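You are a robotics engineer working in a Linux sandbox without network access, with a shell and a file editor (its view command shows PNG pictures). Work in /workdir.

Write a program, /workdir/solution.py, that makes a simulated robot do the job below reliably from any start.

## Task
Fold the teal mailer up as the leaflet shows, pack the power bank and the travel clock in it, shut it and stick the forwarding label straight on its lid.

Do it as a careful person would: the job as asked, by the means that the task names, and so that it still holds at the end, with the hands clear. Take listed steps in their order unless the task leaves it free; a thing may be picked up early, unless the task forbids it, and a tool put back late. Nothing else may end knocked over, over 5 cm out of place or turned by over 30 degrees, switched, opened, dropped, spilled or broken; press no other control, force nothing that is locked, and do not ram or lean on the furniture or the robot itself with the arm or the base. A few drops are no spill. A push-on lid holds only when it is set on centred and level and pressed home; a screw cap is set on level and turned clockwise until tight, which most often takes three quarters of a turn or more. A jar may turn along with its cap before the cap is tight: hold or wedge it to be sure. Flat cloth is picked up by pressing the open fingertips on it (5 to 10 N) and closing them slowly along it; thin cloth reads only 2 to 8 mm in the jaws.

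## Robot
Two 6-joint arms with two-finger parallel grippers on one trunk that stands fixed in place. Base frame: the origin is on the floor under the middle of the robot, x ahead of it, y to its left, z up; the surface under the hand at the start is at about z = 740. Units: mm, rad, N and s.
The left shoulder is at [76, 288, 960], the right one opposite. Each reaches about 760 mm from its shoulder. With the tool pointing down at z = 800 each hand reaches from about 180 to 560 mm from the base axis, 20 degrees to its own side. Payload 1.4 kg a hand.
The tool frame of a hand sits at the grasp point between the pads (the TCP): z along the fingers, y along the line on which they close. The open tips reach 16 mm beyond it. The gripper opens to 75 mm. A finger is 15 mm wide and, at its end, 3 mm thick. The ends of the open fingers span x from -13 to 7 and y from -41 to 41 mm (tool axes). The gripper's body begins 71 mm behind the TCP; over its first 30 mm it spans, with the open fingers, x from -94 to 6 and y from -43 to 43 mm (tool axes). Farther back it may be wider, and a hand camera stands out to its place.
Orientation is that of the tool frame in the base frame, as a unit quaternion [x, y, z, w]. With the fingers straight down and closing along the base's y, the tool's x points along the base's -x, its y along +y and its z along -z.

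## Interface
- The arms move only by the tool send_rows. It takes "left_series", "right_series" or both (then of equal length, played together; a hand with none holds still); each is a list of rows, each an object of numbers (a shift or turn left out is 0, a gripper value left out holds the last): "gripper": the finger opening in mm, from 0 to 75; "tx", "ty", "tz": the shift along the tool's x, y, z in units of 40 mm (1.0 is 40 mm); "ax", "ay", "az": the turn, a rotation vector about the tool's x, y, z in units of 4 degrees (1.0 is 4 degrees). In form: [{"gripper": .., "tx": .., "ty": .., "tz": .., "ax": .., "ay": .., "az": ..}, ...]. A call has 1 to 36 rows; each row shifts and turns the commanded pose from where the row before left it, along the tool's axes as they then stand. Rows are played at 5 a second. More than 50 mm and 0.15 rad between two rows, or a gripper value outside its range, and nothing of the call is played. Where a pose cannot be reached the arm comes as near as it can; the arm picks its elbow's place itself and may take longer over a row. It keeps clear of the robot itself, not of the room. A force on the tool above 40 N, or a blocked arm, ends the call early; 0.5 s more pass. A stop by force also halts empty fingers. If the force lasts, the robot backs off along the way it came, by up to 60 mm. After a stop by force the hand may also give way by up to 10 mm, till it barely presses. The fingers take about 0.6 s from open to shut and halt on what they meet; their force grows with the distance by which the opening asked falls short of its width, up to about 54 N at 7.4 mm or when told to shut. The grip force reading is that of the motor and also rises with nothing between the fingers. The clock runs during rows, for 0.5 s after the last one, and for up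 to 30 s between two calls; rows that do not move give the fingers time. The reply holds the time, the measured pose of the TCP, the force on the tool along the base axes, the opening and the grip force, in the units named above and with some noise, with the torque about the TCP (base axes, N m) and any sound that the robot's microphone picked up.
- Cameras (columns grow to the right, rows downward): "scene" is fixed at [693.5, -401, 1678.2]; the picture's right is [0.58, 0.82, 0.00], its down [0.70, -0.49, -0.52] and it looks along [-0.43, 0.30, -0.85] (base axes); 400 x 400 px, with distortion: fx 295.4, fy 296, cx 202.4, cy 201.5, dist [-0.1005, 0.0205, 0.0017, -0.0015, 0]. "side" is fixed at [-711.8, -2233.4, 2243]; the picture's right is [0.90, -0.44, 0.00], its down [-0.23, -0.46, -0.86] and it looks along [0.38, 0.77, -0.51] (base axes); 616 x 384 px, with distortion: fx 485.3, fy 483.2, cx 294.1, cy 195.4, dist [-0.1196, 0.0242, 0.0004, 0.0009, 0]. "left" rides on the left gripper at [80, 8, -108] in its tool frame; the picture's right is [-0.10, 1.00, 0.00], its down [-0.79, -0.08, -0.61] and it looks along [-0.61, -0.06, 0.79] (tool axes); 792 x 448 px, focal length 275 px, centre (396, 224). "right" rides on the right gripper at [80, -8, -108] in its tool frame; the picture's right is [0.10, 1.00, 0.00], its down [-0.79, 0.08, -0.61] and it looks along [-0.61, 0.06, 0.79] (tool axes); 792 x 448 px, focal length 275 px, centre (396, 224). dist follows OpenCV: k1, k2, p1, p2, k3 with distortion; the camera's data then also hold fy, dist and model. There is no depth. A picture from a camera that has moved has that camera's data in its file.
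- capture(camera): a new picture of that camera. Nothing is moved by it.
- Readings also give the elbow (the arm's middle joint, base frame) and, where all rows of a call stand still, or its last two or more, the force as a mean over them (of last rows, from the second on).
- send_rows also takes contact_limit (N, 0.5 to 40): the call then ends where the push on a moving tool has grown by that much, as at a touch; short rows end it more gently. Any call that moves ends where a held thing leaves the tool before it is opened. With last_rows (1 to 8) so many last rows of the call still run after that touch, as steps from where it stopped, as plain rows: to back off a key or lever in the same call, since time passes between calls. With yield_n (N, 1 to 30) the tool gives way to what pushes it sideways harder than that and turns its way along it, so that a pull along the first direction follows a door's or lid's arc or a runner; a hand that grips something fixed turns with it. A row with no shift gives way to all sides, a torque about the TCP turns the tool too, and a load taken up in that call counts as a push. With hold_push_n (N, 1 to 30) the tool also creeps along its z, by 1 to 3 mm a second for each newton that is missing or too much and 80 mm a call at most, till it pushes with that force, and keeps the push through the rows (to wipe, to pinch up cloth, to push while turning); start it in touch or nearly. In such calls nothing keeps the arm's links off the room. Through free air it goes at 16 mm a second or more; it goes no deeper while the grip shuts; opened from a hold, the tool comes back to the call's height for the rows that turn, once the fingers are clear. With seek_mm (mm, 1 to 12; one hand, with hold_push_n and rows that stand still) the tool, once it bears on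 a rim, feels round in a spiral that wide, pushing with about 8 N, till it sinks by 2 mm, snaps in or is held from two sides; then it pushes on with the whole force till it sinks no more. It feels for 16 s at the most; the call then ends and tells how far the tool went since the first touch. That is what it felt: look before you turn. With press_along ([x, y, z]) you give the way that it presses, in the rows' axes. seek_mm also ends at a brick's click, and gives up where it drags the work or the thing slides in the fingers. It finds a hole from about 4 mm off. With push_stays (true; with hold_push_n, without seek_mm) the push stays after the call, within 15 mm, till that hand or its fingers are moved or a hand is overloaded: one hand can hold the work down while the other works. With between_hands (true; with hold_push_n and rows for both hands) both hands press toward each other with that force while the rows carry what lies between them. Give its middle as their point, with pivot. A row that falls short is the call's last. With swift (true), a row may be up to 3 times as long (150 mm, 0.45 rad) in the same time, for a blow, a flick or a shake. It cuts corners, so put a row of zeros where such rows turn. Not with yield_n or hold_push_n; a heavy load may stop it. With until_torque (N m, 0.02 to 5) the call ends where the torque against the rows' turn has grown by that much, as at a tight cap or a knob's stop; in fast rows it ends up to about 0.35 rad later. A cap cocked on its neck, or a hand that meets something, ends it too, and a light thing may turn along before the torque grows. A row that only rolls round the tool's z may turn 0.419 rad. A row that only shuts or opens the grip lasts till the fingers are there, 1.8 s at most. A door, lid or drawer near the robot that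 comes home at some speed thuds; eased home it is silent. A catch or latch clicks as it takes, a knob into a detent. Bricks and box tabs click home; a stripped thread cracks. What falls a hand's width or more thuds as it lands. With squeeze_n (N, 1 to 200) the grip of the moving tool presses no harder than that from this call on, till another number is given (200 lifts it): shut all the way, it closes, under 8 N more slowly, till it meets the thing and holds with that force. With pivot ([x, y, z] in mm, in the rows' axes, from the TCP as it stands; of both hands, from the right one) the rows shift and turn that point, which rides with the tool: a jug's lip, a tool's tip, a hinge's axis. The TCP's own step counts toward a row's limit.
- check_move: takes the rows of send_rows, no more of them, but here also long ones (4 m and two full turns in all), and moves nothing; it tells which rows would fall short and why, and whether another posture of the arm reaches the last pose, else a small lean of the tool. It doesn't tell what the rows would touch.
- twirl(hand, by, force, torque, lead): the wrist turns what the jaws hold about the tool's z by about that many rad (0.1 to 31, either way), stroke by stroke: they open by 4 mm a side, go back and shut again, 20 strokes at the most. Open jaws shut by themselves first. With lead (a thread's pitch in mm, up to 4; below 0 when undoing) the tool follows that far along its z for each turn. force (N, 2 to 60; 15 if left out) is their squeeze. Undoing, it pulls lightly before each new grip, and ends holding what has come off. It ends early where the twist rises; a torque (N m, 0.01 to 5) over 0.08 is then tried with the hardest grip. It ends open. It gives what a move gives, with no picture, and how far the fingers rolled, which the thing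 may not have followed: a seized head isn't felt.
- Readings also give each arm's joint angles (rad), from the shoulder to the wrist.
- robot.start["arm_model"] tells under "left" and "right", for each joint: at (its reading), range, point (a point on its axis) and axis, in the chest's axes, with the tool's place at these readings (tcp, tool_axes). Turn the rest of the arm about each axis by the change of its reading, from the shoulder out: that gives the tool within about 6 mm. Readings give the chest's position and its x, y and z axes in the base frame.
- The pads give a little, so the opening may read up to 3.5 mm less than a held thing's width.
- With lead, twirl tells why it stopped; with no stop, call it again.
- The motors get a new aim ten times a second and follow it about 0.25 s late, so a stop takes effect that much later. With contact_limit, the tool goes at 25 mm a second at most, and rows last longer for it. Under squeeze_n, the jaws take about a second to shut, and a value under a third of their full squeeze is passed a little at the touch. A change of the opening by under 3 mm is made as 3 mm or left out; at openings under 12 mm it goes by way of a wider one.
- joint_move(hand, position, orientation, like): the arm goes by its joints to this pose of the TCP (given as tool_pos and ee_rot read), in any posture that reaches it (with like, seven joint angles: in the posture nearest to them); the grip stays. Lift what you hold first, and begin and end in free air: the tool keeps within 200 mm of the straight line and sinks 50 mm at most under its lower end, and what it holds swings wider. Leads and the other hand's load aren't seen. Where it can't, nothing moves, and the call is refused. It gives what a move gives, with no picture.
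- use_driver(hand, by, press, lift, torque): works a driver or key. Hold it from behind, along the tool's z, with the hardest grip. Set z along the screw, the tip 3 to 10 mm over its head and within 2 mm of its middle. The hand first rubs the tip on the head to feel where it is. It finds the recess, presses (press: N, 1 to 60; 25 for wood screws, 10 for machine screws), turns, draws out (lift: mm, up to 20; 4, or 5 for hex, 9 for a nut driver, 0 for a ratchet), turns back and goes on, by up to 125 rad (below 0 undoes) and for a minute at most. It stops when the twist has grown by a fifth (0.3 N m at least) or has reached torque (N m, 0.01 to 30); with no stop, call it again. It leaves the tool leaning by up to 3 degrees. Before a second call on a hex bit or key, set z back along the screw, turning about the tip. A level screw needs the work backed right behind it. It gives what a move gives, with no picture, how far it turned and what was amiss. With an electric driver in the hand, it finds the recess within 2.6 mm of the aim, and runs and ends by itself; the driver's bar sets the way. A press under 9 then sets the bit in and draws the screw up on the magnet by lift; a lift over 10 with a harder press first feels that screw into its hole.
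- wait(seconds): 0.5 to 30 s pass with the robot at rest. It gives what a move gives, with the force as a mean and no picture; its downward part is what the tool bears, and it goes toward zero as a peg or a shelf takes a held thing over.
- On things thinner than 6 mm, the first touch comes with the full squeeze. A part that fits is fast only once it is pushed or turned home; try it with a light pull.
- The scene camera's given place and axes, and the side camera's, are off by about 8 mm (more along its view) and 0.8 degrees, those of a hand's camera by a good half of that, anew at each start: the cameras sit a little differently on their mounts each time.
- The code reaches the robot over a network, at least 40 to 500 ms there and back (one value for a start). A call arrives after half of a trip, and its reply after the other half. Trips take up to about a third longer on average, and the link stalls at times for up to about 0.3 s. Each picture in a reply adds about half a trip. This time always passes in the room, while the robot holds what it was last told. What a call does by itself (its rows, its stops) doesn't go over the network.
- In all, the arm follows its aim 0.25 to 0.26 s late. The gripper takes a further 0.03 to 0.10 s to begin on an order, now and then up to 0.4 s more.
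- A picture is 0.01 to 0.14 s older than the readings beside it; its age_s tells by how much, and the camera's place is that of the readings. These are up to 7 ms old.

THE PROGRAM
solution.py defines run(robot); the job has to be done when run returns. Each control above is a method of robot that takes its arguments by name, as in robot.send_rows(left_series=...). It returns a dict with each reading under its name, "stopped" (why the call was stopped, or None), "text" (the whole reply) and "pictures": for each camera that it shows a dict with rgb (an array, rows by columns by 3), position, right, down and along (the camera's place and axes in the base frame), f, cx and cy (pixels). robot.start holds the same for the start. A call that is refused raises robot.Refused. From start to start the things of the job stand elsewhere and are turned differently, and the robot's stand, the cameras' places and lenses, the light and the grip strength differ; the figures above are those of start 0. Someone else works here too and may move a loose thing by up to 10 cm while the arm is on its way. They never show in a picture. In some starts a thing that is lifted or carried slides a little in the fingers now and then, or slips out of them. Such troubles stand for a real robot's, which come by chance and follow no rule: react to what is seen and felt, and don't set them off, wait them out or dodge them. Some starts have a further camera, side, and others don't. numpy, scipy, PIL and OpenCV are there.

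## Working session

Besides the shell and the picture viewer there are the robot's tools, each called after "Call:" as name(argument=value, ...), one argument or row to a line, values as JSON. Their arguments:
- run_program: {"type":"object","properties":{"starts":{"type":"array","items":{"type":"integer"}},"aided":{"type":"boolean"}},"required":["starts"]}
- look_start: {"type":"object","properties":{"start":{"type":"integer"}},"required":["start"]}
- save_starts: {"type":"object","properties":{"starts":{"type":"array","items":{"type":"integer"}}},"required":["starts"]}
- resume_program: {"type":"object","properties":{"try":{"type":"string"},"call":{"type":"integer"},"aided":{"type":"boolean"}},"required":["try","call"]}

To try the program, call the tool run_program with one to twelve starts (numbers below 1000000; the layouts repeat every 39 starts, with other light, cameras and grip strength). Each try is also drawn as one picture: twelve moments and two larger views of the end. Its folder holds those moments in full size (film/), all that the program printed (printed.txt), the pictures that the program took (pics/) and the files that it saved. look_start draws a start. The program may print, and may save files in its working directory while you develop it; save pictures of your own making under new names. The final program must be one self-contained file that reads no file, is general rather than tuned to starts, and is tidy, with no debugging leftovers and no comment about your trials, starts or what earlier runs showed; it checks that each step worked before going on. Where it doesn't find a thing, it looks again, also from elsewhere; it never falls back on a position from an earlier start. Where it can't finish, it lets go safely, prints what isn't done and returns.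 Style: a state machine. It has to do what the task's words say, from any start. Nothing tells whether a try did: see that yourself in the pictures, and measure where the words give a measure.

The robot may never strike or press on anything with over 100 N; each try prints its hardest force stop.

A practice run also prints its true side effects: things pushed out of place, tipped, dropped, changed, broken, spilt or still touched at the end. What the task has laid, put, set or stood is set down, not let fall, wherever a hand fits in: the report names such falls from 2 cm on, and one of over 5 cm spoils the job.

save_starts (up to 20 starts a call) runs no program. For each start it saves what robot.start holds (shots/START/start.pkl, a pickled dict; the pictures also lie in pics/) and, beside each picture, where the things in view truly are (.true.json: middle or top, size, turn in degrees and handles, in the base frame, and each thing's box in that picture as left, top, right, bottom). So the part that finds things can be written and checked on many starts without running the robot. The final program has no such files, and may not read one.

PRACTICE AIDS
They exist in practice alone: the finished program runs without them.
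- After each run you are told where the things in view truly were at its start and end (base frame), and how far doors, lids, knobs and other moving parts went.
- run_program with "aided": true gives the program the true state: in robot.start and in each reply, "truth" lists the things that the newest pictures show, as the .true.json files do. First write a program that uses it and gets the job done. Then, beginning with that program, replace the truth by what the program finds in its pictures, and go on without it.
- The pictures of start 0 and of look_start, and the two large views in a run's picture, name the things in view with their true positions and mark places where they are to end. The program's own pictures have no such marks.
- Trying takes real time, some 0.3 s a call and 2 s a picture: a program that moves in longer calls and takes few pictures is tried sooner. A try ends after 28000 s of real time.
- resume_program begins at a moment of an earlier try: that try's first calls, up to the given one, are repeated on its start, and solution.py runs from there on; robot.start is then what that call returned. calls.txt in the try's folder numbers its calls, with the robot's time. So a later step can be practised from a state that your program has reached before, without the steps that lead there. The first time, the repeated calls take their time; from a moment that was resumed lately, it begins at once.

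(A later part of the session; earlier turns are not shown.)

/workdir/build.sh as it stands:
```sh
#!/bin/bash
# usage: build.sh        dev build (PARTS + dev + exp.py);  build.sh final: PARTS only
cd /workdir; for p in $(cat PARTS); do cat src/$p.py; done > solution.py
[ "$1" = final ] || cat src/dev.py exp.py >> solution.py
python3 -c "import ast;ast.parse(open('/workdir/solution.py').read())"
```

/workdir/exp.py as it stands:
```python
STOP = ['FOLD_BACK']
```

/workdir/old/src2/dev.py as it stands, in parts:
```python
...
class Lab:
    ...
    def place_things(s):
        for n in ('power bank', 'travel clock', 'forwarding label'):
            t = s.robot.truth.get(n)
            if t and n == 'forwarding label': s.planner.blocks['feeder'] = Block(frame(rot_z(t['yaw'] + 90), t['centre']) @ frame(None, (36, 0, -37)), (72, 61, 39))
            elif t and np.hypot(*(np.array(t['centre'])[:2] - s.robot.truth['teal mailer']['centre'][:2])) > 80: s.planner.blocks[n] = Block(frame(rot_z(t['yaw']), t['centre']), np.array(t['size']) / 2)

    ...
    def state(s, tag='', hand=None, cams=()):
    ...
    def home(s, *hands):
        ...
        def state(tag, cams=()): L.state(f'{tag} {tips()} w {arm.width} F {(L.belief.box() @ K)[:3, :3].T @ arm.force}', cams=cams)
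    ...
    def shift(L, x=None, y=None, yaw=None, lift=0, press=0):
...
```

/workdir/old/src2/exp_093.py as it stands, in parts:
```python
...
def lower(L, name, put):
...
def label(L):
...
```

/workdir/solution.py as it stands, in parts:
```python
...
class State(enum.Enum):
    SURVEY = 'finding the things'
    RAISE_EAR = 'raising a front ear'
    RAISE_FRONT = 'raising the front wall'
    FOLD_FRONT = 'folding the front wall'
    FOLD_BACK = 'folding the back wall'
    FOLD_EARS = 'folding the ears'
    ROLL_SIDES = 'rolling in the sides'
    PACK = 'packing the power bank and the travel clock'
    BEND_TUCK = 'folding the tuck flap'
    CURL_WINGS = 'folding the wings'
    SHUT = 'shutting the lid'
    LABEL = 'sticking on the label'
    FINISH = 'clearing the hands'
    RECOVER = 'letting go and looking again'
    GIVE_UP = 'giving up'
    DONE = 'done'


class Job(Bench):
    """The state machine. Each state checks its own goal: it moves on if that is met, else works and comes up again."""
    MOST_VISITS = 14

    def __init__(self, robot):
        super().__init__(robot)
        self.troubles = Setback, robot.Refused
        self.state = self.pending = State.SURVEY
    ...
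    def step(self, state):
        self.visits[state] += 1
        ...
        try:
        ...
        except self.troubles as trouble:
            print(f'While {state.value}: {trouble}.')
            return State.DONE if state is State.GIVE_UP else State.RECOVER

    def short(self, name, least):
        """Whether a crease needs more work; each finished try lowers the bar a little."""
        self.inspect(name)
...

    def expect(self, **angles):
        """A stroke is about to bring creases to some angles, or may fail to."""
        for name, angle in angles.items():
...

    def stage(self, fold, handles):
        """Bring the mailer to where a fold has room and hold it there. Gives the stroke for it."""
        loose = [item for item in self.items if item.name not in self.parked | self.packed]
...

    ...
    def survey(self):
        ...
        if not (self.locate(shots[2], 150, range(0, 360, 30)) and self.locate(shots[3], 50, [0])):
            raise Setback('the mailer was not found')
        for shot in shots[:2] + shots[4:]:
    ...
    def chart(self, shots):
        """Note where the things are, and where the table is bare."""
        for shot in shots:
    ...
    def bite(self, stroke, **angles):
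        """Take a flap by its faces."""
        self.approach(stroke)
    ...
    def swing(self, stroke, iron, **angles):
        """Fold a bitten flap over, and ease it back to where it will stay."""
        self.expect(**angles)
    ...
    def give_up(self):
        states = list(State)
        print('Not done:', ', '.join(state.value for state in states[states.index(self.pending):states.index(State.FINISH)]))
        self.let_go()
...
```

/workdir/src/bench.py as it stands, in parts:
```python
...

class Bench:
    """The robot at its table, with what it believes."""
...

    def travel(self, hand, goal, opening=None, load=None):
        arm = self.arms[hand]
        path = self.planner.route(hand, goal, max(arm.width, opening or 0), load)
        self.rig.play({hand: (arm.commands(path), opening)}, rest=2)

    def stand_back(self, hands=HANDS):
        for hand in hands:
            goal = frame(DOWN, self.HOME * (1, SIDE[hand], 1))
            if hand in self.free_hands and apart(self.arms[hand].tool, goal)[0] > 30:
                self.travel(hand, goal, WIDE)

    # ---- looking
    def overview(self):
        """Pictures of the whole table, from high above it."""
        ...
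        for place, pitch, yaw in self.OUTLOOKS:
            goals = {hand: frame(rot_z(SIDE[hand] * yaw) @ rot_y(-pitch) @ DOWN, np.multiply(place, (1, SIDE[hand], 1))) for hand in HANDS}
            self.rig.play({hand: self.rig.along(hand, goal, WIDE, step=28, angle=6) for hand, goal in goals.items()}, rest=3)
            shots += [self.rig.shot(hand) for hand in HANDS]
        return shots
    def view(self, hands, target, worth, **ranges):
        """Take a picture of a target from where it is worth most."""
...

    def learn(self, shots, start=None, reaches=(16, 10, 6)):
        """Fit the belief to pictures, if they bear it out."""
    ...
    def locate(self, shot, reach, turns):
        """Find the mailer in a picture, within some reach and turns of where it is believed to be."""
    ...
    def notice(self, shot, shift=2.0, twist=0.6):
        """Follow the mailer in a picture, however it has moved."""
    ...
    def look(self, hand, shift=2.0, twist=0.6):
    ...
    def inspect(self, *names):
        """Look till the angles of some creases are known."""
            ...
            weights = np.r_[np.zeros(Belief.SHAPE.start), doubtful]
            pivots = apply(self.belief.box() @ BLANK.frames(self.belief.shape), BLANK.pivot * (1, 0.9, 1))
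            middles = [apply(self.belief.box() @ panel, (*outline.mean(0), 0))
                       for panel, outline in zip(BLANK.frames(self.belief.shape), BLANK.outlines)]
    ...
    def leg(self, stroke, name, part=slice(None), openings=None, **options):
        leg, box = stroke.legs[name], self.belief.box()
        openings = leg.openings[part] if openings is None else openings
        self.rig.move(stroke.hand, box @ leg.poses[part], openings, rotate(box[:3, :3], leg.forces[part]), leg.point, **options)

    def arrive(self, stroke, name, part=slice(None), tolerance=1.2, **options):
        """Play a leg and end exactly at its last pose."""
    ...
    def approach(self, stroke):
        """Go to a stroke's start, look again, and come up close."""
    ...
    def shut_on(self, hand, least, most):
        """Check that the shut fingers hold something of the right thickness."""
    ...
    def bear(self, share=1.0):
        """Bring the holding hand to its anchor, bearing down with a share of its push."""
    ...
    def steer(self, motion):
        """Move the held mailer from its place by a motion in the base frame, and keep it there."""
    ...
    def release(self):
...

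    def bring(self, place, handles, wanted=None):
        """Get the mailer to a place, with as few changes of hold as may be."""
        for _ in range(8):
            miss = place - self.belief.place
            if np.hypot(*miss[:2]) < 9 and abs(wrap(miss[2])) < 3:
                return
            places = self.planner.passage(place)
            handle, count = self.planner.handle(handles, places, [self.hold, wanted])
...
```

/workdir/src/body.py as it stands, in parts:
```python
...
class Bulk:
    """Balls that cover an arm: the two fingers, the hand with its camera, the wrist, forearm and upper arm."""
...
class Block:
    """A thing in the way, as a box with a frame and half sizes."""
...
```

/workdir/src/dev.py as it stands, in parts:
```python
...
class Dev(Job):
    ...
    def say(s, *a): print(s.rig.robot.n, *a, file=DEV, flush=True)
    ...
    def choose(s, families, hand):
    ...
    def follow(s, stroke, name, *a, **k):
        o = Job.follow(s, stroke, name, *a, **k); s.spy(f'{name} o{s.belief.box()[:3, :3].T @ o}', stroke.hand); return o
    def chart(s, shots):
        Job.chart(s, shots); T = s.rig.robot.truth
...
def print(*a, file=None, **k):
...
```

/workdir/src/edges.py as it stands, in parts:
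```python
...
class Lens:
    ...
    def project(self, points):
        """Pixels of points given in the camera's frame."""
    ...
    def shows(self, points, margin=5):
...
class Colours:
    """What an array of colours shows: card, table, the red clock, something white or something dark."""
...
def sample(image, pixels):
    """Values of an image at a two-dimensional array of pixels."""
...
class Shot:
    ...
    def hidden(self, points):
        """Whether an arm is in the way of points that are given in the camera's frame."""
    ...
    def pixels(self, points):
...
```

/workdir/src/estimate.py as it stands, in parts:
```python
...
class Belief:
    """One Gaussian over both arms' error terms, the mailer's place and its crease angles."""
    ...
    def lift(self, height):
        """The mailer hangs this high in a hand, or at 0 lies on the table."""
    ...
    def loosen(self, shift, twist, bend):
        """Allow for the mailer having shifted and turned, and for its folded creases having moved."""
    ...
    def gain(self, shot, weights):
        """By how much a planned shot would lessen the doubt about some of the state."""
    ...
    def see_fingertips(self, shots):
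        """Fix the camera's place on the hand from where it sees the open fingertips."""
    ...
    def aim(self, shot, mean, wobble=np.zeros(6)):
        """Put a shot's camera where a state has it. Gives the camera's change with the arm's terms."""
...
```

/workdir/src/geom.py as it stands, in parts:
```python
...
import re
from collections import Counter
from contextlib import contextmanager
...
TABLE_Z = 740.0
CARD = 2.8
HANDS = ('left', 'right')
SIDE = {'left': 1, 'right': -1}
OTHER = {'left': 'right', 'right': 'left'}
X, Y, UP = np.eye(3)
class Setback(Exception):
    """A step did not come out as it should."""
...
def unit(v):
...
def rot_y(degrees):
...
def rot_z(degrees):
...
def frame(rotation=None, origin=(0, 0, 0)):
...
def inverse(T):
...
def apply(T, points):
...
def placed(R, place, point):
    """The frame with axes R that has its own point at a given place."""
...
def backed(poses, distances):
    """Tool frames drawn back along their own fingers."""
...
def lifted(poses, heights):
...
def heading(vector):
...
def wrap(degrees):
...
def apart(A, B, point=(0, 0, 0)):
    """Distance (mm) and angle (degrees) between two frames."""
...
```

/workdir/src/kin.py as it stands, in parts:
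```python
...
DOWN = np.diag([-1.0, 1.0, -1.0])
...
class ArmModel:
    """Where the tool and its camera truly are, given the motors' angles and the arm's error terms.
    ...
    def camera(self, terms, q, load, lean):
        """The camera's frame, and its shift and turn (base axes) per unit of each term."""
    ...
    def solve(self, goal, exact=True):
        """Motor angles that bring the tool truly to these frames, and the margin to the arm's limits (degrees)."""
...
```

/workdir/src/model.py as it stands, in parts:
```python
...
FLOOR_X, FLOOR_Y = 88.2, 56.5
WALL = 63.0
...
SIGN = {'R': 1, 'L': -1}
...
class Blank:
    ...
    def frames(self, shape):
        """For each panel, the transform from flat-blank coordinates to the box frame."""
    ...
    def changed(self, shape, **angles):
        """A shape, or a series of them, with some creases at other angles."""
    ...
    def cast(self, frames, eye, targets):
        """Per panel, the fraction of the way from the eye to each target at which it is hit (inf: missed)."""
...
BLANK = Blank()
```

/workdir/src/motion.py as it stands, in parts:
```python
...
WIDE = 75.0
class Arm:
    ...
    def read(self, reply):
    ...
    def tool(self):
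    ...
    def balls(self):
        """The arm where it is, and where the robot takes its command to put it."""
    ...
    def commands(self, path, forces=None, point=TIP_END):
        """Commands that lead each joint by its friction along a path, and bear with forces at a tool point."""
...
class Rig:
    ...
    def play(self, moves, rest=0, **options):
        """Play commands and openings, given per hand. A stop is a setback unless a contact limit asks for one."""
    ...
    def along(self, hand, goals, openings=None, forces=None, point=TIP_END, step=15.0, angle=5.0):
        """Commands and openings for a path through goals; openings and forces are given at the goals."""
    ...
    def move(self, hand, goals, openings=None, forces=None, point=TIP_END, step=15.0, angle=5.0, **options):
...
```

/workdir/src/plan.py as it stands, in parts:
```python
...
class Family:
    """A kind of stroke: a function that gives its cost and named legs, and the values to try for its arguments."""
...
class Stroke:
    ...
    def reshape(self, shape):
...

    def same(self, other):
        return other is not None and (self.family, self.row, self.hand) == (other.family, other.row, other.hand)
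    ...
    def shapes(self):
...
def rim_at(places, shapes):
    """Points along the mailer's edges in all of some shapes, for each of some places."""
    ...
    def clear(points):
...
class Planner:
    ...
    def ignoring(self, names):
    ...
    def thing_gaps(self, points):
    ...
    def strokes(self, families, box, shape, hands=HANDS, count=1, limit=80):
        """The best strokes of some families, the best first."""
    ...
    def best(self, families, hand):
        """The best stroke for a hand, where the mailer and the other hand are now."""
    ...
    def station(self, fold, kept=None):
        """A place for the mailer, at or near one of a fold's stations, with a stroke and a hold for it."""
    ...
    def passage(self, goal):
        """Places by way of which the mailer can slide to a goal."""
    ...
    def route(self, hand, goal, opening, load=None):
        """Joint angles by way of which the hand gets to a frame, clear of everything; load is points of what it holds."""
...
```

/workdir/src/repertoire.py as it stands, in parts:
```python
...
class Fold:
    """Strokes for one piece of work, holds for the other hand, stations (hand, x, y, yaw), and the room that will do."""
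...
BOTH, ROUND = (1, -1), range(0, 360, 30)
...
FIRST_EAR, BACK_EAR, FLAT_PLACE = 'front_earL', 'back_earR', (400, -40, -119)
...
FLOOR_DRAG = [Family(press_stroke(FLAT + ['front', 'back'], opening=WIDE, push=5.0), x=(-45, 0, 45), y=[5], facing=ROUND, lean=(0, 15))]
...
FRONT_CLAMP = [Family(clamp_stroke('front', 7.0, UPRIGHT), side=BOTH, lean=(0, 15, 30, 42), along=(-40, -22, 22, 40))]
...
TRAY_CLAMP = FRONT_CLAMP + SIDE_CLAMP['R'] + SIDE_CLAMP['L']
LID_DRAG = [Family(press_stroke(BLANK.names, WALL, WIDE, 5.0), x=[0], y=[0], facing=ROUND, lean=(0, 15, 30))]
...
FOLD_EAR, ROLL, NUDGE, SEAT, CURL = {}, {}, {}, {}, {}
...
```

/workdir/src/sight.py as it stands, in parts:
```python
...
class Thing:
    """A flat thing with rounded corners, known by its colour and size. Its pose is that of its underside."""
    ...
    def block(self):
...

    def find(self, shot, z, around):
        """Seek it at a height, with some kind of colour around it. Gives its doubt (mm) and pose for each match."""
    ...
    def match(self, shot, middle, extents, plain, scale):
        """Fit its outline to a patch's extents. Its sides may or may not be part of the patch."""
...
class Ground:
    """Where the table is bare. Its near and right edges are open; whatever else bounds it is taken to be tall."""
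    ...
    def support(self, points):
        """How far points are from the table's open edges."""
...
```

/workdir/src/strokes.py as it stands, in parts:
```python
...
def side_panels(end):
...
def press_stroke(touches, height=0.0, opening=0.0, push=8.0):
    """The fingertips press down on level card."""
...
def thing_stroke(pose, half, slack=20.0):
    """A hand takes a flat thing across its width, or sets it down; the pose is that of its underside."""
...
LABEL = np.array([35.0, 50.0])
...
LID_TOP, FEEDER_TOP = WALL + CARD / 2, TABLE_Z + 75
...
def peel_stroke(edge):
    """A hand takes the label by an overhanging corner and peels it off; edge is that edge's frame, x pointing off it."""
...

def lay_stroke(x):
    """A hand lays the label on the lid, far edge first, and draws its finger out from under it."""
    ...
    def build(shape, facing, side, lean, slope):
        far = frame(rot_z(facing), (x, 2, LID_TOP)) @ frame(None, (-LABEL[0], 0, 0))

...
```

```bash
cd /workdir; cat last.sh; cat src/edges.py | sed -n 1,97p
```

```text
#!/bin/bash
# last.sh [width] [lines] [run] [start]
cd /workdir/runs; r=${3:-$(ls -d [0-9]* | tail -1 | cut -d_ -f1)}
for d in ${r}_start${4:-*}; do echo "#### $d"; cat $d/dev.txt | cut -c1-${1:-220} | tail -${2:-80}; done; date


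# ---------------------------------------------------------------- pictures

class Lens:
    """A hand camera's projection."""

    def __init__(self, picture):
        self.focal = np.array([picture['f'], picture.get('fy', picture['f'])], float)
        self.centre = np.array([picture['cx'], picture['cy']], float) - 0.5
        self.size = np.array(np.shape(picture['rgb'])[1::-1])

    def project(self, points):
        """Pixels of points given in the camera's frame."""
        return points[..., :2] / np.maximum(points[..., 2:], 1.0) * self.focal + self.centre

    def rays(self, pixels):
        flat = (np.asarray(pixels, float) - self.centre) / self.focal
        return np.concatenate([flat, np.ones_like(flat[..., :1])], -1)

    def shows(self, points, margin=5):
        pixels = self.project(points)
        return (points[..., 2] > 20) & ((pixels >= margin) & (pixels < self.size - margin)).all(-1)


class Colours:
    """What an array of colours shows: card, table, the red clock, something white or something dark."""

    def __init__(self, rgb):
        r, g, b = np.moveaxis(rgb.astype(np.float32), -1, 0)
        self.tint, self.bright = g - r, np.maximum(r, g)
        self.teal, warm = self.tint / (g + r + 20), (r - b) / (r + b + 40)
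        self.card = self.teal > 0.17
        self.red = (self.teal < -0.3) & (r > 50)
        self.table = (warm > 0.18) & (self.bright > 55) & ~self.red
        self.white = (warm < 0.16) & (np.abs(self.teal) < 0.1) & (self.bright > 105)
        self.dark = (self.bright < 65) & ~self.card & ~self.table


def sample(image, pixels):
    """Values of an image at a two-dimensional array of pixels."""
    pixels = np.clip(pixels, -1e4, 1e4).astype(np.float32)
    return cv2.remap(image, pixels[..., 0], pixels[..., 1], cv2.INTER_LINEAR, borderMode=cv2.BORDER_REPLICATE)


def peaks(strength, offsets):
    """Place and height of each row's highest peak, to a fraction of a step."""
    rows = np.arange(len(strength))
    k = np.clip(strength.argmax(1), 1, strength.shape[1] - 2)
    a, b, c = strength[rows, k - 1], strength[rows, k], strength[rows, k + 1]
    shift = np.clip(0.5 * (a - c) / np.minimum(a - 2 * b + c, -1e-6), -1, 1)
    return offsets[k] + shift * (offsets[1] - offsets[0]), b


def fingertip_pixels(images):
    """The two open fingertips in a hand's pictures: the only things that stay dark in all of them."""
    parts = [image[140:260, 270:522] for image in images]
    liveliness = np.percentile([2.0 * part.max(-1) - part.min(-1) for part in parts], 70, axis=0)
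    image = cv2.resize(liveliness.astype(np.float32), None, fx=4, fy=4, interpolation=cv2.INTER_LINEAR)
    tips = []
    for start in (0, 504):
        half = image[:, start:start + 504]
        dark, bright = np.percentile(half[-60:], 10), np.median(half[:160])
        count, labels, stats, _ = cv2.connectedComponentsWithStats((half < (dark + bright) / 2).astype(np.uint8))
        if count < 2:
            return None
        rows, columns = np.nonzero(labels == 1 + stats[1:, cv2.CC_STAT_AREA].argmax())
        cap = rows < rows.min() + 8
        tips.append(((columns[cap].mean() + start + 0.5) / 4 + 269.5, rows.min() / 4 + 139.5))
    return np.array(tips)


class Shot:
    """A hand camera's picture, or one that is only planned, with the motor angles and the arms' bulk."""

    def __init__(self, arm, q, balls, image=None):
        self.hand, self.lens, self.q, self.load, self.lean = arm.hand, arm.lens, q, arm.model.load(q), arm.lean
        self.camera = arm.model.camera(arm.model.terms, q, self.load, self.lean)[0]
        self.image = image
        balls = np.reshape(apply(inverse(self.camera), balls), (-1, 3))
        radii = np.resize(Bulk.RADII, len(balls)) + 2
        ahead = (balls[:, 2] > 0) & (np.linalg.norm(balls, axis=1) > radii + 15)
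        self.balls, self.radii = balls[ahead], radii[ahead]

    def hidden(self, points):
        """Whether an arm is in the way of points that are given in the camera's frame."""
        distance = np.linalg.norm(points, axis=-1, keepdims=True)
        along = points / distance @ self.balls.T
        return ((along < distance + self.radii) & ((self.balls ** 2).sum(1) - along ** 2 < self.radii ** 2)).any(-1)

    def pixels(self, points):
        return self.lens.project(apply(inverse(self.camera), points))

    def on_level(self, pixels, z):
        """Where the rays through pixels meet a height."""
        rays = self.lens.rays(pixels) @ self.camera[:3, :3].T
        return self.camera[:3, 3] + rays * (z - self.camera[2, 3]) / np.minimum(rays[..., 2:], -0.02)
```

```bash
cd /workdir; cp -r src old/src3 2>/dev/null; python3 - <<'EOF'
import re
def sub(path, a, b, count=1):
    s = open(path).read(); assert a in s, (path, a); open(path, 'w').write(s.replace(a, b, count))

sub('src/geom.py', 'from collections import Counter', 'from collections import Counter, namedtuple')

# ---- plan
sub('src/plan.py', '''    def same(self, other):''', '''    def shift(self, motion):
        for leg in self.legs.values():
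            leg.poses = motion @ leg.poses

    def kept(self, *names):
        """Some of its values, for a stroke that goes on with the same grip."""
        return {name: self.values[name] for name in names}

    def same(self, other):''')

# ---- bench
sub('src/bench.py', '''class Bench:''', '''Load = namedtuple('Load', 'thing stroke points')


class Bench:''')
sub('src/bench.py', '''    def travel(self, hand, goal, opening=None, load=None):
        arm = self.arms[hand]
        path = self.planner.route(hand, goal, max(arm.width, opening or 0), load)
        self.rig.play({hand: (arm.commands(path), opening)}, rest=2)

    def stand_back(self, hands=HANDS):
        for hand in hands:
            goal = frame(DOWN, self.HOME * (1, SIDE[hand], 1))
            if hand in self.free_hands and apart(self.arms[hand].tool, goal)[0] > 30:
                self.travel(hand, goal, WIDE)
''', '''    def travel(self, hand, goal, opening):
        arm, load = self.arms[hand], self.loads.get(hand)
        path = self.planner.route(hand, goal, max(arm.width, 0 if load else opening), load and load.points)
        self.rig.play({hand: (arm.commands(path), None if load else opening)}, rest=2)

    def go_home(self, hand):
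        goal = frame(DOWN, self.HOME * (1, SIDE[hand], 1))
        if apart(self.arms[hand].tool, goal)[0] > 30:
            self.travel(hand, goal, WIDE)

    def stand_back(self, hands=HANDS):
        for hand in hands:
            if hand in self.free_hands:
                self.go_home(hand)
''')
sub('src/bench.py', '''np.multiply(place, (1, SIDE[hand], 1))) for hand in HANDS}''', '''np.multiply(place, (1, SIDE[hand], 1)))
                     for hand in self.free_hands}''')
sub('src/bench.py', '''            shots += [self.rig.shot(hand) for hand in HANDS]''', '''            shots += [self.rig.shot(hand) for hand in goals]''')
sub('src/bench.py', '''    def learn(self''', '''    def gaze(self, hand, target):
        """Take a picture of a target from as nearly above it as may be."""
        return self.view([hand], target, lambda shot: unit(shot.camera[:3, 3] - target)[2], steepness=(40, 88), distance=(180, 300))

    def learn(self''')
sub('src/bench.py', '''            pivots = apply(self.belief.box() @ BLANK.frames(self.belief.shape), BLANK.pivot * (1, 0.9, 1))
''', '')
sub('src/bench.py', '''        openings = leg.openings[part] if openings is None else openings
''', '''        if openings is None and stroke.hand not in self.loads:
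            openings = leg.openings[part]
''')
sub('src/bench.py', '''    def bring(self, place, handles, wanted=None):
        """Get the mailer to a place, with as few changes of hold as may be."""
        for _ in range(8):
            miss = place - self.belief.place
            if np.hypot(*miss[:2]) < 9 and abs(wrap(miss[2])) < 3:
                return
''', '''    def lies_at(self, place):
        miss = place - self.belief.place
        return np.hypot(*miss[:2]) < 9 and abs(wrap(miss[2])) < 3

    def bring(self, place, handles, wanted=None):
        """Get the mailer to a place, with as few changes of hold as may be."""
        for _ in range(8):
            if self.lies_at(place):
                return
''')

# ---- repertoire
open('src/repertoire.py', 'a').write('''PRESS_LID = Fold([Family(press_stroke(BLANK.names, WALL, 40.0, 12.0), x=[0], y=[-38], facing=ROUND, lean=(0, 15, 30))], [],
                 station('R', 420, -30, -130), station('L', 420, -30, -130))

SLOT, PACKING_PLACE = 28.5, ('right', 420, 20, -92)
LEVEL_GRIP = dict(facing=BOTH, tilt=(0, 5, -5), skew=(0, 10, -10), along=[0])
ANY_GRIP = dict(facing=BOTH, lean=(25, 35, 45), tilt=(0, 5, -5, 10, -10), skew=(0, 10, -10, 18, -18), along=(0, 15, -15))
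PARKING = np.array(list(itertools.product(range(290, 531, 40), range(-520, -279, 30), [TABLE_Z])))

LABEL_PLACE = np.array([15.0, 2.0, LID_TOP])
LABEL_GRIP = dict(side=BOTH, lean=(0, 15, -15, 30, -30), slope=(20, 30))
DABS = [[Family(press_stroke(BLANK.names, WALL), x=[LABEL_PLACE[0] + x], y=[LABEL_PLACE[1] + y], facing=ROUND, lean=(0, 15, 30, 45))]
        for x, y in ((0, 0), (-40, -25), (40, -25), (40, 25), (-40, 25))]
''')
sub('src/strokes.py', 'def lay_stroke(x):', 'def lay_stroke(place):')
sub('src/strokes.py', 'frame(rot_z(facing), (x, 2, LID_TOP))', 'frame(rot_z(facing), place)')

# ---- sight
sub('src/sight.py', '''    def find(self, shot, z, around):''', '''    def points_in(self, tool):
        """Points of its outline in a tool's frame."""
        return apply(inverse(tool) @ self.pose, self.rings[::2, ::2].reshape(-1, 3))

    def put(self, pose):
        """Give it a new pose, turned by half a turn if that is nearer to the last one."""
        self.pose = pose @ frame(rot_z(180 * (self.pose is not None and self.pose[:3, 0] @ pose[:3, 0] < 0)))

    def cells_inside(self, shot, box, shape):
        """The cells of the mailer's floor over which a picture shows its colour."""
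        cells = np.array(list(itertools.product(range(-72, 73, 4), range(-48, 49, 4), [2 * self.half[2]])))
        seen = apply(inverse(shot.camera) @ box, cells)
        plain = np.isinf(BLANK.cast(BLANK.frames(shape), (inverse(box) @ shot.camera)[:3, 3], cells).clip(max=1e9) / (1 - 0))
        return cells[plain]

    def find(self, shot, z, around):''')
sub('src/sight.py', '''        plain = np.isinf(BLANK.cast(BLANK.frames(shape), (inverse(box) @ shot.camera)[:3, 3], cells).clip(max=1e9) / (1 - 0))
        return cells[plain]
''', '''        plain = BLANK.cast(BLANK.frames(shape), (inverse(box) @ shot.camera)[:3, 3], cells).min(0) > 1
        own = getattr(Colours(sample(shot.image, shot.lens.project(seen)[None])), self.colour)[0]
        return cells[plain & own & shot.lens.shows(seen) & ~shot.hidden(seen)]
''')
EOF
cat > src/job.py <<'EOF'


# ---------------------------------------------------------------- the job

class State(enum.Enum):
    SURVEY = 'finding the things'
    RAISE_EAR = 'raising a front ear'
    RAISE_FRONT = 'raising the front wall'
    FOLD_FRONT = 'folding the front wall'
    FOLD_BACK = 'folding the back wall'
    FOLD_EARS = 'folding the ears'
    ROLL_SIDES = 'rolling in the sides'
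    PACK = 'packing the power bank and the travel clock'
    BEND_TUCK = 'folding the tuck flap'
    CURL_WINGS = 'folding the wings'
    SHUT = 'shutting the lid'
    PEEL_LABEL = 'peeling off the label'
    LAY_LABEL = 'laying the label on the lid'
    PRESS_LABEL = 'pressing the label down'
    FINISH = 'checking the parcel'
    RECOVER = 'letting go and looking again'
    GIVE_UP = 'giving up'
    DONE = 'done'


class Job(Bench):
    """The state machine. Each state checks its own goal: it moves on if that is met, else works and comes up again."""
    MOST_VISITS = 14

    def __init__(self, robot):
        super().__init__(robot)
        self.troubles = Setback, robot.Refused
        self.state = self.pending = State.SURVEY
        self.visits, self.tries = Counter(), Counter()
        self.items = [Thing('power bank', (46, 88, 17), 'white', 8), Thing('travel clock', (54, 72, 18), 'red', 7)]
        self.label = Thing('forwarding label', (*2 * LABEL, 0), 'white', 0)
        self.rolled, self.parked, self.packed = set(), set(), {}

    def run(self):
        while self.state is not State.DONE:
            self.state = self.step(self.state)

    def step(self, state):
        self.visits[state] += 1
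        if state not in (State.RECOVER, State.GIVE_UP):
            self.pending = state
        if self.visits[state] > self.MOST_VISITS * (1 + (state is State.RECOVER)):
            return State.GIVE_UP
        try:
            return getattr(self, state.name.lower())()
        except self.troubles as trouble:
            print(f'While {state.value}: {trouble}.')
            return State.DONE if state is State.GIVE_UP else State.RECOVER

    def short(self, name, least):
        """Whether a crease needs more work; each finished try lowers the bar a little."""
        self.inspect(name)
        return self.belief.angle(name) < least - 3 * self.tries[name]

    def expect(self, **angles):
        """A stroke is about to bring creases to some angles, or may fail to."""
        for name, angle in angles.items():
            self.belief.expect(name, angle, max(12, abs(angle - self.belief.angle(name)) / 2.5))

    def stage(self, fold, handles):
        """Bring the mailer to where a fold has room and hold it there. Gives the stroke for it."""
        loose = [item for item in self.unpacked if item.name not in self.parked]
        with self.planner.ignoring(item.name for item in loose):
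            place, work, hold = self.planner.station(fold, self.hold)
            swept = [rim_at(place, work.shapes)]
            if loose and not self.lies_at(place):
                swept.append(rim_at(self.planner.passage(place), self.belief.shape))
        for item in loose:
            gaps = [item.block.gaps(points).min() for points in swept]
            gaps += [(item.block.gaps(stroke.balls[0]) - Bulk.RADII).min() for stroke in (work, hold) if stroke]
            if min(gaps) < 18:
                self.pick(item, ANY_GRIP)
                self.set_aside()
        self.bring(place, handles, hold)
        if hold:
            self.take(hold)
            self.bear()
        else:
            self.release()
            self.stand_back([OTHER[work.hand]])
        return self.choose(fold.works, work.hand)

    # ---- finding things

    @property
    def unpacked(self):
        return [item for item in self.items if item.name not in self.packed]

    def survey(self):
        shots = self.overview()
        self.belief.put((400, 25, -90), 150, 100)
        if not (self.locate(shots[2], 150, range(0, 360, 30)) and self.locate(shots[3], 50, [0])):
            raise Setback('the mailer was not found')
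        for shot in shots[:2] + shots[4:]:
            self.learn([shot], reaches=(24, 16, 10, 6))
        self.chart(shots)
        for hand in HANDS:
            self.stand_back([OTHER[hand]])
            weights, closer = np.zeros(Belief.SIZE), []
            weights[Belief.ARM[hand]] = 1 / ArmModel.SPREAD
            for _ in range(5):
                target = apply(self.belief.box(), self.planner.random.uniform((-90, -70, 0), (90, 90, 0)))
                closer.append(self.view([hand], target, lambda shot: self.belief.gain(shot, weights), distance=(150, 230), count=12))
                self.notice(closer[-1], 0.3, 0.1)
            self.belief.see_fingertips(closer + [shot for shot in shots if shot.hand == hand])
        self.chart(shots)
        for thing in self.items + [self.label]:
            if thing.pose is None:
                self.seek(thing)
                self.chart(shots)
        return State.RAISE_EAR

    def chart(self, shots):
        """Note where the things are, and where the table is bare."""
        for shot in shots:
            self.belief.aim(shot, self.belief.mean)
        for thing in self.items + [self.label]:
            self.spot(thing, shots)
        self.planner.ground = Ground(shots, self.belief.box() @ BLANK.frames(self.belief.shape), self.planner.blocks.values())

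    def spot(self, thing, shots):
        """Look in some pictures for an item on the table, or for the label on its feeder, with its x axis pointing off it."""
        grounds = [(FEEDER_TOP, 'dark')] if thing is self.label else [(TABLE_Z, 'table')]
        matches = [(*match, shot) for shot in shots for ground in grounds for match in thing.find(shot, *ground)]
        if not matches:
            return False
        _, pose, shot = min(matches, key=lambda match: match[0])
        if thing is self.label:
            sides = np.array([[(way * x, y, 0) for x in (50, 70, 90) for y in (-30, 0, 30)] for way in BOTH])
            dark = Colours(sample(shot.image, shot.pixels(apply(pose, sides)))).dark.mean(1)
            thing.pose = pose @ frame(rot_z(180 * dark.argmin()))
            self.planner.blocks['feeder'] = Block(thing.pose @ frame(None, (-49, 0, -38)), (60, 60, 38))
        else:
            thing.put(pose)
            self.planner.blocks[thing.name] = thing.block
        return True

    def seek(self, thing):
        """Look for a thing where it was last seen, then all over the table."""
        last = (430, 350 if thing is self.label else -300, TABLE_Z) if thing.pose is None else thing.pose[:3, 3]
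        places = sorted(itertools.product((320, 560), range(-440, 441, 220), [TABLE_Z]), key=lambda place: np.linalg.norm(np.subtract(place, last)))
        for target in np.array([last] + places):
            hand = max(self.free_hands, key=lambda hand: SIDE[hand] * target[1])
            self.stand_back([OTHER[hand]])
            if self.spot(thing, [self.gaze(hand, target)]):
                return
        raise Setback(f'the {thing.name} was not found')

    # ---- folding the tray

    def raise_ear(self):
        if not self.short(FIRST_EAR, 19):
            return State.RAISE_FRONT
        stroke = self.stage(RAISE_EAR, FLOOR_DRAG)
        self.approach(stroke)
        arm, box, roll = self.arms[stroke.hand], self.belief.box(), stroke.legs['roll']
        self.expect(**{FIRST_EAR: 20})
        self.leg(stroke, 'press', rest=2)
        self.leg(stroke, 'shut', openings=30, rest=3, squeeze_n=8)
        for pose, opening, force in zip(roll.poses, roll.openings, roll.forces):
            planted = box @ pose @ frame(None, stroke.values['side'] * (arm.width - opening) / 2 * Y)
            self.rig.move(stroke.hand, planted, 30, force, roll.point, rest=1)
        self.leg(stroke, 'open', rest=1)
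        self.leg(stroke, 'leave', squeeze_n=200)
        self.look(stroke.hand, 4, 1.5)
        return State.RAISE_EAR

    def bite(self, stroke, **angles):
        """Take a flap by its faces."""
        self.approach(stroke)
        self.expect(**angles)
        self.leg(stroke, 'in', step=6, rest=1)
        self.leg(stroke, 'shut', rest=3)
        self.shut_on(stroke.hand, 1, 5)

    def swing(self, stroke, iron, **angles):
        """Fold a bitten flap over, and ease it back to where it will stay."""
        self.expect(**angles)
        self.leg(stroke, 'over', step=9, rest=0 if iron else 2)
        if iron:
            self.leg(stroke, 'iron', rest=iron)
        self.leg(stroke, 'back', step=8, rest=2)
        self.rig.grip(stroke.hand, 36)
        self.leg(stroke, 'leave')
        self.look(stroke.hand, 10, 3)

    def raise_front(self):
        if not self.short('front', 36):
            return State.FOLD_FRONT
        if self.short(FIRST_EAR, 17):
            return State.RAISE_EAR
        stroke = self.stage(RAISE_FRONT, FLOOR_DRAG)
        self.bite(stroke, **{FIRST_EAR: 25})
        self.release()
        self.stand_back([OTHER[stroke.hand]])
        self.swing(stroke, 0, front=45)
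        return State.RAISE_FRONT

    def fold_front(self):
        if not self.short('front', 82):
            return State.FOLD_BACK
        stroke = self.stage(FOLD_FRONT, FLOOR_DRAG)
        self.bite(stroke)
        self.swing(stroke, 12, front=90, front_earL=-20, front_earR=-20)
        self.tries['front'] += 1
        return State.FOLD_FRONT

    def fold_back(self):
        if not self.short('back', 80):
            return State.FOLD_EARS
        stroke = self.stage(FOLD_BACK, FRONT_CLAMP)
        if stroke.legs['in'].raised:
            self.steer(frame(None, 30 * UP))
            self.belief.lift(24)
        self.bite(stroke, **{BACK_EAR: 10})
        self.belief.lift(0)
        stroke.reshape(BLANK.changed(self.belief.shape, back=stroke.shapes[0, BLANK.index['back']]))
        goals = {self.hold.hand: self.anchor, stroke.hand: self.belief.box() @ stroke.legs['shut'].poses}
        self.rig.play({hand: self.rig.along(hand, goal, step=8) for hand, goal in goals.items()}, rest=2)
        self.release()
        self.stand_back([OTHER[stroke.hand]])
        self.swing(stroke, 3, back=86, back_earL=0, back_earR=0)
        self.tries['back'] += 1
        return State.FOLD_BACK

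    def fold_ears(self):
        for ear, fold in FOLD_EAR.items():
            if ear[-1] not in self.rolled and self.short(ear, 80):
                stroke = self.stage(fold, FRONT_CLAMP)
                self.approach(stroke)
                self.expect(**{ear: 88})
                self.leg(stroke, 'over', slice(0, 7), step=8)
                self.follow(stroke, 'over', slice(7, None))
                self.leg(stroke, 'back', step=8)
                self.leg(stroke, 'leave')
                self.belief.loosen(0, 0, 4)
                self.look(stroke.hand)
                self.tries[ear] += 1
                return State.FOLD_EARS
        return State.ROLL_SIDES

    def roll_sides(self):
        for end in 'LR':
            if end not in self.rolled:
                stroke = self.stage(ROLL[end], FRONT_CLAMP)
                if self.short('back', 85):
                    self.nudge(self.choose(NUDGE[end], stroke.hand))
                self.roll(end, stroke)
                return State.ROLL_SIDES
        return State.PACK

    def nudge(self, stroke):
        self.approach(stroke)
        self.expect(back=87)
        self.leg(stroke, 'push', step=8, rest=2)
        self.leg(stroke, 'leave', step=6)
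        self.look(stroke.hand)

    def roll(self, end, stroke):
        """Tilt the mailer to get a finger under a side, roll that side in, and push its tabs home."""
        hand, near, panels = stroke.hand, stroke.legs['near'], [name + end for name in ('outer', 'top', 'inner')]
        self.travel(hand, self.belief.box() @ near.poses[0], near.openings[0])
        self.look(hand)
        box, edge = self.belief.box(), -SIGN[end] * FLOOR_X * X
        self.steer(box @ placed(rot_y(-8 * SIGN[end]), edge, edge) @ inverse(box))
        self.rig.move(hand, box @ backed(near.poses[1], [0, -30]), step=8, rest=2)
        self.bear()
        self.expect(**dict.fromkeys(panels, 45))
        self.rig.heard = ''
        self.leg(stroke, 'up', step=8)
        self.follow(stroke, 'over')
        for i in range(3):
            self.leg(stroke, 'down', slice(i, i + 1), step=5, rest=1)
        self.leg(stroke, 'shut', step=4, rest=2, squeeze_n=20)
        self.rig.grip(hand, 0, rest=5, squeeze_n=30)
        self.shut_on(hand, 6, 14)
        low = self.arms[hand].tool
        self.rig.grip(hand, 20, rest=1)
        self.rig.move(hand, lifted(low, 16), rest=1)
        self.rig.grip(hand, 0, rest=6, squeeze_n=7)
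        self.rig.move(hand, [low] * 2, forces=-10 * UP, step=3, rest=2)
        self.rig.move(hand, [low] * 2, rest=1)
        self.rig.grip(hand, 30, squeeze_n=200)
        self.leg(stroke, 'leave')
        if self.rig.heard.count('click') < 2:
            raise Setback('the tabs did not click home')
        for name in side_panels(end) + ['front', 'back']:
            self.belief.expect(name, 90, 1.5)
        self.rolled.add(end)
        self.look(hand)

    # ---- packing

    def grasp(self, item, kinds):
        """A stroke that takes an item with the first of some kinds of grip for which there is room."""
        take = thing_stroke(inverse(self.belief.box()) @ item.pose, item.half)
        with self.planner.ignoring([item.name]):
            for kind in kinds:
                stroke = self.planner.best([Family(take, **kind)], 'right')
                if stroke:
                    return stroke
        raise Setback(f'the {item.name} is out of reach')

    def moved(self, item, stroke):
        """Look whether an item is still where a stroke has it; the stroke follows a small shift."""
        before, box = item.pose, self.belief.box()
        if not self.spot(item, [self.rig.shot(stroke.hand)]):
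            self.seek(item)
            return True
        stroke.shift(inverse(box) @ item.pose @ inverse(before) @ box)
        return (np.array(apart(before, item.pose)) > (14, 10)).any()

    def pick(self, item, *kinds):
        """Take an item up from the table."""
        self.release()
        self.stand_back(['left'])
        for _ in range(5):
            stroke = self.grasp(item, kinds)
            near = stroke.legs['near']
            self.travel('right', self.belief.box() @ near.poses[0], near.openings[0])
            if not self.moved(item, stroke):
                self.arrive(stroke, 'near', slice(1, None), tolerance=2)
                if not self.moved(item, stroke):
                    break
        else:
            raise Setback(f'the {item.name} does not stay put')
        self.leg(stroke, 'near', slice(1, None))
        self.arrive(stroke, 'in', tolerance=2, step=8)
        self.rig.grip('right', 0, rest=6, squeeze_n=25)
        self.loads['right'] = Load(item, stroke, item.points_in(self.arms['right'].tool))
        del self.planner.blocks[item.name]
        self.check_load()
        self.leg(stroke, 'near', slice(1, None), rest=1)
        self.check_load()

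    def check_load(self):
        item = self.loads['right'].thing
        if abs(self.arms['right'].width - 2 * item.half[0]) > 8:
            del self.loads['right']
            item.pose = frame(item.pose[:3, :3], (*self.arms['right'].tool[:2, 3], TABLE_Z))
            raise Setback(f'the {item.name} is not in the fingers')

    def set_down(self, stroke):
        self.check_load()
        self.leg(stroke, 'in', step=5, rest=2)
        self.rig.grip('right', stroke.legs['in'].openings[0], squeeze_n=200)
        del self.loads['right']
        self.leg(stroke, 'near', slice(None, None, -1), rest=1)

    def set_aside(self):
        """Put the item that is held on the table, well out of the mailer's way."""
        item, grip, _ = self.loads['right']
        box, planner = self.belief.box(), self.planner
        card = BLANK.gaps(box @ BLANK.frames(self.belief.shape), PARKING).min(0)
        room = np.min([planner.thing_gaps(PARKING), planner.ground.support(PARKING), card, np.full(len(card), 85)], 0)
        worth = 3 * room + np.minimum(np.linalg.norm(PARKING[:, :2] - FLAT_PLACE[:2], axis=1), 400)
        poses = [frame(rot_z(yaw), place) for place in PARKING[np.argsort(-worth)[:8]] for yaw in (65, 90, 115, 245, 270, 295)]
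        families = [Family(thing_stroke(inverse(box) @ pose, item.half), skew=[0], **grip.kept('facing', 'lean', 'tilt', 'along')) for pose in poses]
        stroke = self.choose(families, 'right')
        self.travel('right', box @ stroke.legs['near'].poses[1], 0)
        self.set_down(stroke)
        item.pose = poses[families.index(stroke.family)]
        planner.blocks[item.name] = item.block
        self.parked.add(item.name)

    def inside(self, item, shot):
        """Whether a picture shows an item in the mailer; notes the floor that it covers."""
        cells = item.cells_inside(shot, self.belief.box(), self.belief.shape)
        if len(cells) > 25:
            self.packed[item.name] = cells
            self.planner.blocks.pop(item.name, None)
        return item.name in self.packed

    def slot_for(self, item):
        """Where in the mailer an item goes: beside the other if there is room, else on it."""
        filled = np.concatenate([np.zeros((0, 3)), *self.packed.values()])
        overlap, x = min(((np.abs(filled[:, 0] - x) < item.half[0] - 3).sum(), x) for x in (-SLOT, SLOT))
        pose = frame(None, (x, 4, CARD / 2 + (filled[:, 2].max() if overlap > 20 else 0)))
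        return Family(thing_stroke(pose, item.half, 8), facing=BOTH, lean=(30, 35), tilt=[-10 * np.sign(x)], skew=[0], along=[0])

    def pack(self):
        if not self.unpacked:
            return State.BEND_TUCK
        item = self.unpacked[0]
        if item.name not in self.planner.blocks:
            shot = self.gaze('right', self.belief.box()[:3, 3])
            self.notice(shot)
            if not self.inside(item, shot):
                self.seek(item)
            return State.PACK
        stroke = self.stage(Fold([self.slot_for(item)], [], PACKING_PLACE), FRONT_CLAMP)
        self.pick(item, dict(LEVEL_GRIP, **stroke.kept('lean')), ANY_GRIP)
        grip = self.loads['right'].stroke
        if len(grip.family.rows) > 100:
            self.set_aside()
            return State.PACK
        self.approach(stroke)
        self.set_down(stroke)
        self.inside(item, self.rig.shot('right'))
        return State.PACK

    # ---- shutting

    def bend_tuck(self):
        if not self.short('tuck', 50):
            return State.CURL_WINGS
        stroke = self.stage(BEND_TUCK, TRAY_CLAMP)
        self.bite(stroke)
        self.swing(stroke, 0, tuck=58, lid=0)
        self.tries['tuck'] += 1
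        return State.BEND_TUCK

    def curl_wings(self):
        for end in 'LR':
            wing = 'wing' + end
            if self.short(wing, 84):
                stroke = self.stage(CURL[end], TRAY_CLAMP)
                self.approach(stroke)
                self.expect(**{wing: 88})
                self.follow(stroke, 'over', slice(1, None), tolerance=6, most=12)
                self.leg(stroke, 'shut', step=5, rest=3, squeeze_n=15)
                self.leg(stroke, 'back', step=6, squeeze_n=200)
                self.leg(stroke, 'leave')
                self.belief.loosen(0, 0, 4)
                self.look(stroke.hand)
                self.tries[wing] += 1
                return State.CURL_WINGS
        return State.SHUT

    def shut(self):
        if not self.short('lid', 86):
            return State.PEEL_LABEL
        if self.belief.angle('lid') > 76:
            self.take(self.stage(PRESS_LID, TRAY_CLAMP))
            self.release()
            self.expect(lid=89)
            self.tries['lid'] += 1
            return State.SHUT
        stroke = self.stage(SHUT, TRAY_CLAMP)
        self.approach(stroke)
        self.expect(lid=90, tuck=90)
        offset = self.follow(stroke, 'over', slice(1, None), 3, rest=1)
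        for name in ('shut', 'swing', 'lower', 'press'):
            offset = self.follow(stroke, name, tolerance=3, offset=offset, rest=1)
        self.leg(stroke, 'leave', step=6)
        self.look(stroke.hand, 6, 2)
        return State.SHUT

    # ---- the label

    def laying(self, grip):
        """The work of laying the label that a stroke has taken."""
        family = Family(lay_stroke(LABEL_PLACE), facing=(90, -90), slope=(25, 30, 35), **grip.kept('side', 'lean'))
        return Fold([family], [], *[('left', 420, 30, yaw) for yaw in (-130, -90, -50)])

    def peeling(self):
        edge = inverse(self.belief.box()) @ self.label.pose @ frame(None, LABEL[0] * X)
        return Family(peel_stroke(edge), **LABEL_GRIP)

    def peel_label(self):
        self.stand_back()
        self.seek(self.label)
        grip = self.choose([self.peeling()], 'left')
        self.stage(self.laying(grip), LID_DRAG)
        self.seek(self.label)
        stroke = self.choose([self.peeling()], 'left')
        near = stroke.legs['near']
        self.travel('left', self.belief.box() @ near.poses[0], near.openings[0])
        self.arrive(stroke, 'near', slice(1, None))
        self.arrive(stroke, 'in', step=6)
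        self.rig.grip('left', 0, rest=4)
        self.loads['left'] = Load(self.label, stroke, self.label.points_in(self.arms['left'].tool))
        self.leg(stroke, 'peel', step=5, rest=4)
        self.leg(stroke, 'lift', step=5, rest=1)
        return State.LAY_LABEL

    def label_error(self):
        """The motion, in the box frame, that would bring the label on the lid to its place."""
        for _ in range(3):
            shot = self.gaze('right', apply(self.belief.box(), LABEL_PLACE))
            self.notice(shot)
            matches = self.label.find(shot, TABLE_Z + CARD + WALL, 'card')
            if matches:
                pose = inverse(self.belief.box()) @ min(matches, key=lambda match: match[0])[1]
                yaw = wrap(2 * (90 - heading(pose[:3, 0]))) / 2
                return placed(rot_z(yaw), LABEL_PLACE * (1, 1, 0), pose[:3, 3] * (1, 1, 0))
        raise Setback('the label is not to be seen on the lid')

    def lay_label(self):
        if 'left' not in self.loads:
            return State.PEEL_LABEL
        stroke = self.stage(self.laying(self.loads['left'].stroke), LID_DRAG)
        self.travel('left', lifted(self.belief.box() @ stroke.legs['near'].poses[0], 10), 0)
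        self.arrive(stroke, 'near')
        for _ in range(3):
            self.arrive(stroke, 'down', slice(1, None), tolerance=2, step=4)
            error = self.label_error()
            if (np.array(apart(error, np.eye(4), LABEL_PLACE)) < (5, 1.5)).all():
                break
            self.leg(stroke, 'down', slice(2, 0, -1), step=4)
            stroke.shift(error)
        self.take(self.choose(DABS[0], 'right'))
        self.rig.grip('left', 10)
        del self.loads['left']
        self.leg(stroke, 'out', step=4, rest=1)
        return State.PRESS_LABEL

    def press_label(self):
        for dabs in DABS[1:]:
            self.release()
            self.stand_back(['left'])
            self.take(self.choose(dabs, 'right'))
        self.release()
        return State.FINISH

    # ---- ending

    def finish(self):
        distance, angle = apart(self.label_error(), np.eye(4), LABEL_PLACE)
        if distance > 15 or angle > 5:
            print(f'Not done: the label is {distance:.0f} mm and {angle:.0f} degrees off its place.')
        self.stand_back()
        return State.DONE

    def let_go(self):
        """Open the empty hands, back all off and bring them clear."""
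        self.hold = None
        self.belief.lift(0)
        for hand, arm in self.arms.items():
            if arm.tool[2, 3] < TABLE_Z + 200:
                ways = [lifted(arm.tool, 50)]
                if hand not in self.loads:
                    self.rig.grip(hand, min(arm.width + 30, WIDE), squeeze_n=200)
                    ways.insert(0, backed(arm.tool, 60)[0])
                ways = [goal for goal in ways if arm.model.solve(goal)[1] > 0]
                self.rig.move(hand, ways[:1] or arm.tool, step=8)
        self.stand_back()
        if 'right' in self.loads:
            self.set_aside()
        for hand in HANDS:
            self.go_home(hand)

    def recover(self):
        self.let_go()
        if self.pending is not State.SURVEY:
            self.belief.loosen(10, 4, 7)
            shots = self.overview()
            for shot in shots[len(shots) // 3:]:
                self.notice(shot)
            for item in self.unpacked:
                self.spot(item, shots)
        return self.pending

    def give_up(self):
        states = list(State)
        print('Not done:', ', '.join(state.value for state in states[states.index(self.pending):states.index(State.FINISH)]))
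        self.let_go()
        return State.DONE


def run(robot):
    Job(robot).run()
EOF
python3 - <<'EOF'
s=open('/workdir/src/dev.py').read()
s=s.replace('''    def chart(s, shots):''','''    def spot(s, thing, shots):
        ok = Job.spot(s, thing, shots); T = s.rig.robot.truth.get(thing.name)
        if len(shots) == 1: s.say('  spot', thing.name, *([thing.pose[:2, 3], round(heading(thing.pose[:3, 0]))] if ok else ['NO']), *([T['centre'], T['yaw']] if T else []))
        return ok
    def inside(s, item, shot):
        ok = Job.inside(s, item, shot); s.say('  inside', item.name, len(s.packed.get(item.name, [])), s.packed[item.name].mean(0) if ok else ''); return ok
    def label_error(s):
        e = Job.label_error(s); log = s.rig.robot; l, m = log.now.get('forwarding label'), log.truth.get('teal mailer')
        s.say('  label', apply(inverse(e), LABEL_PLACE), round(-heading(e[:3, 0]), 1), *([apply(inverse(frame(rot_z(m['yaw']), m['centre'])), l['centre']), l['yaw'] - m['yaw']] if l else [])); return e
    def chart(s, shots):''')
open('/workdir/src/dev.py','w').write(s)
EOF
echo "STOP=['ROLL_SIDES']; Dev.SPY=True" > exp.py; ./build.sh
```

```text
(no output)
```

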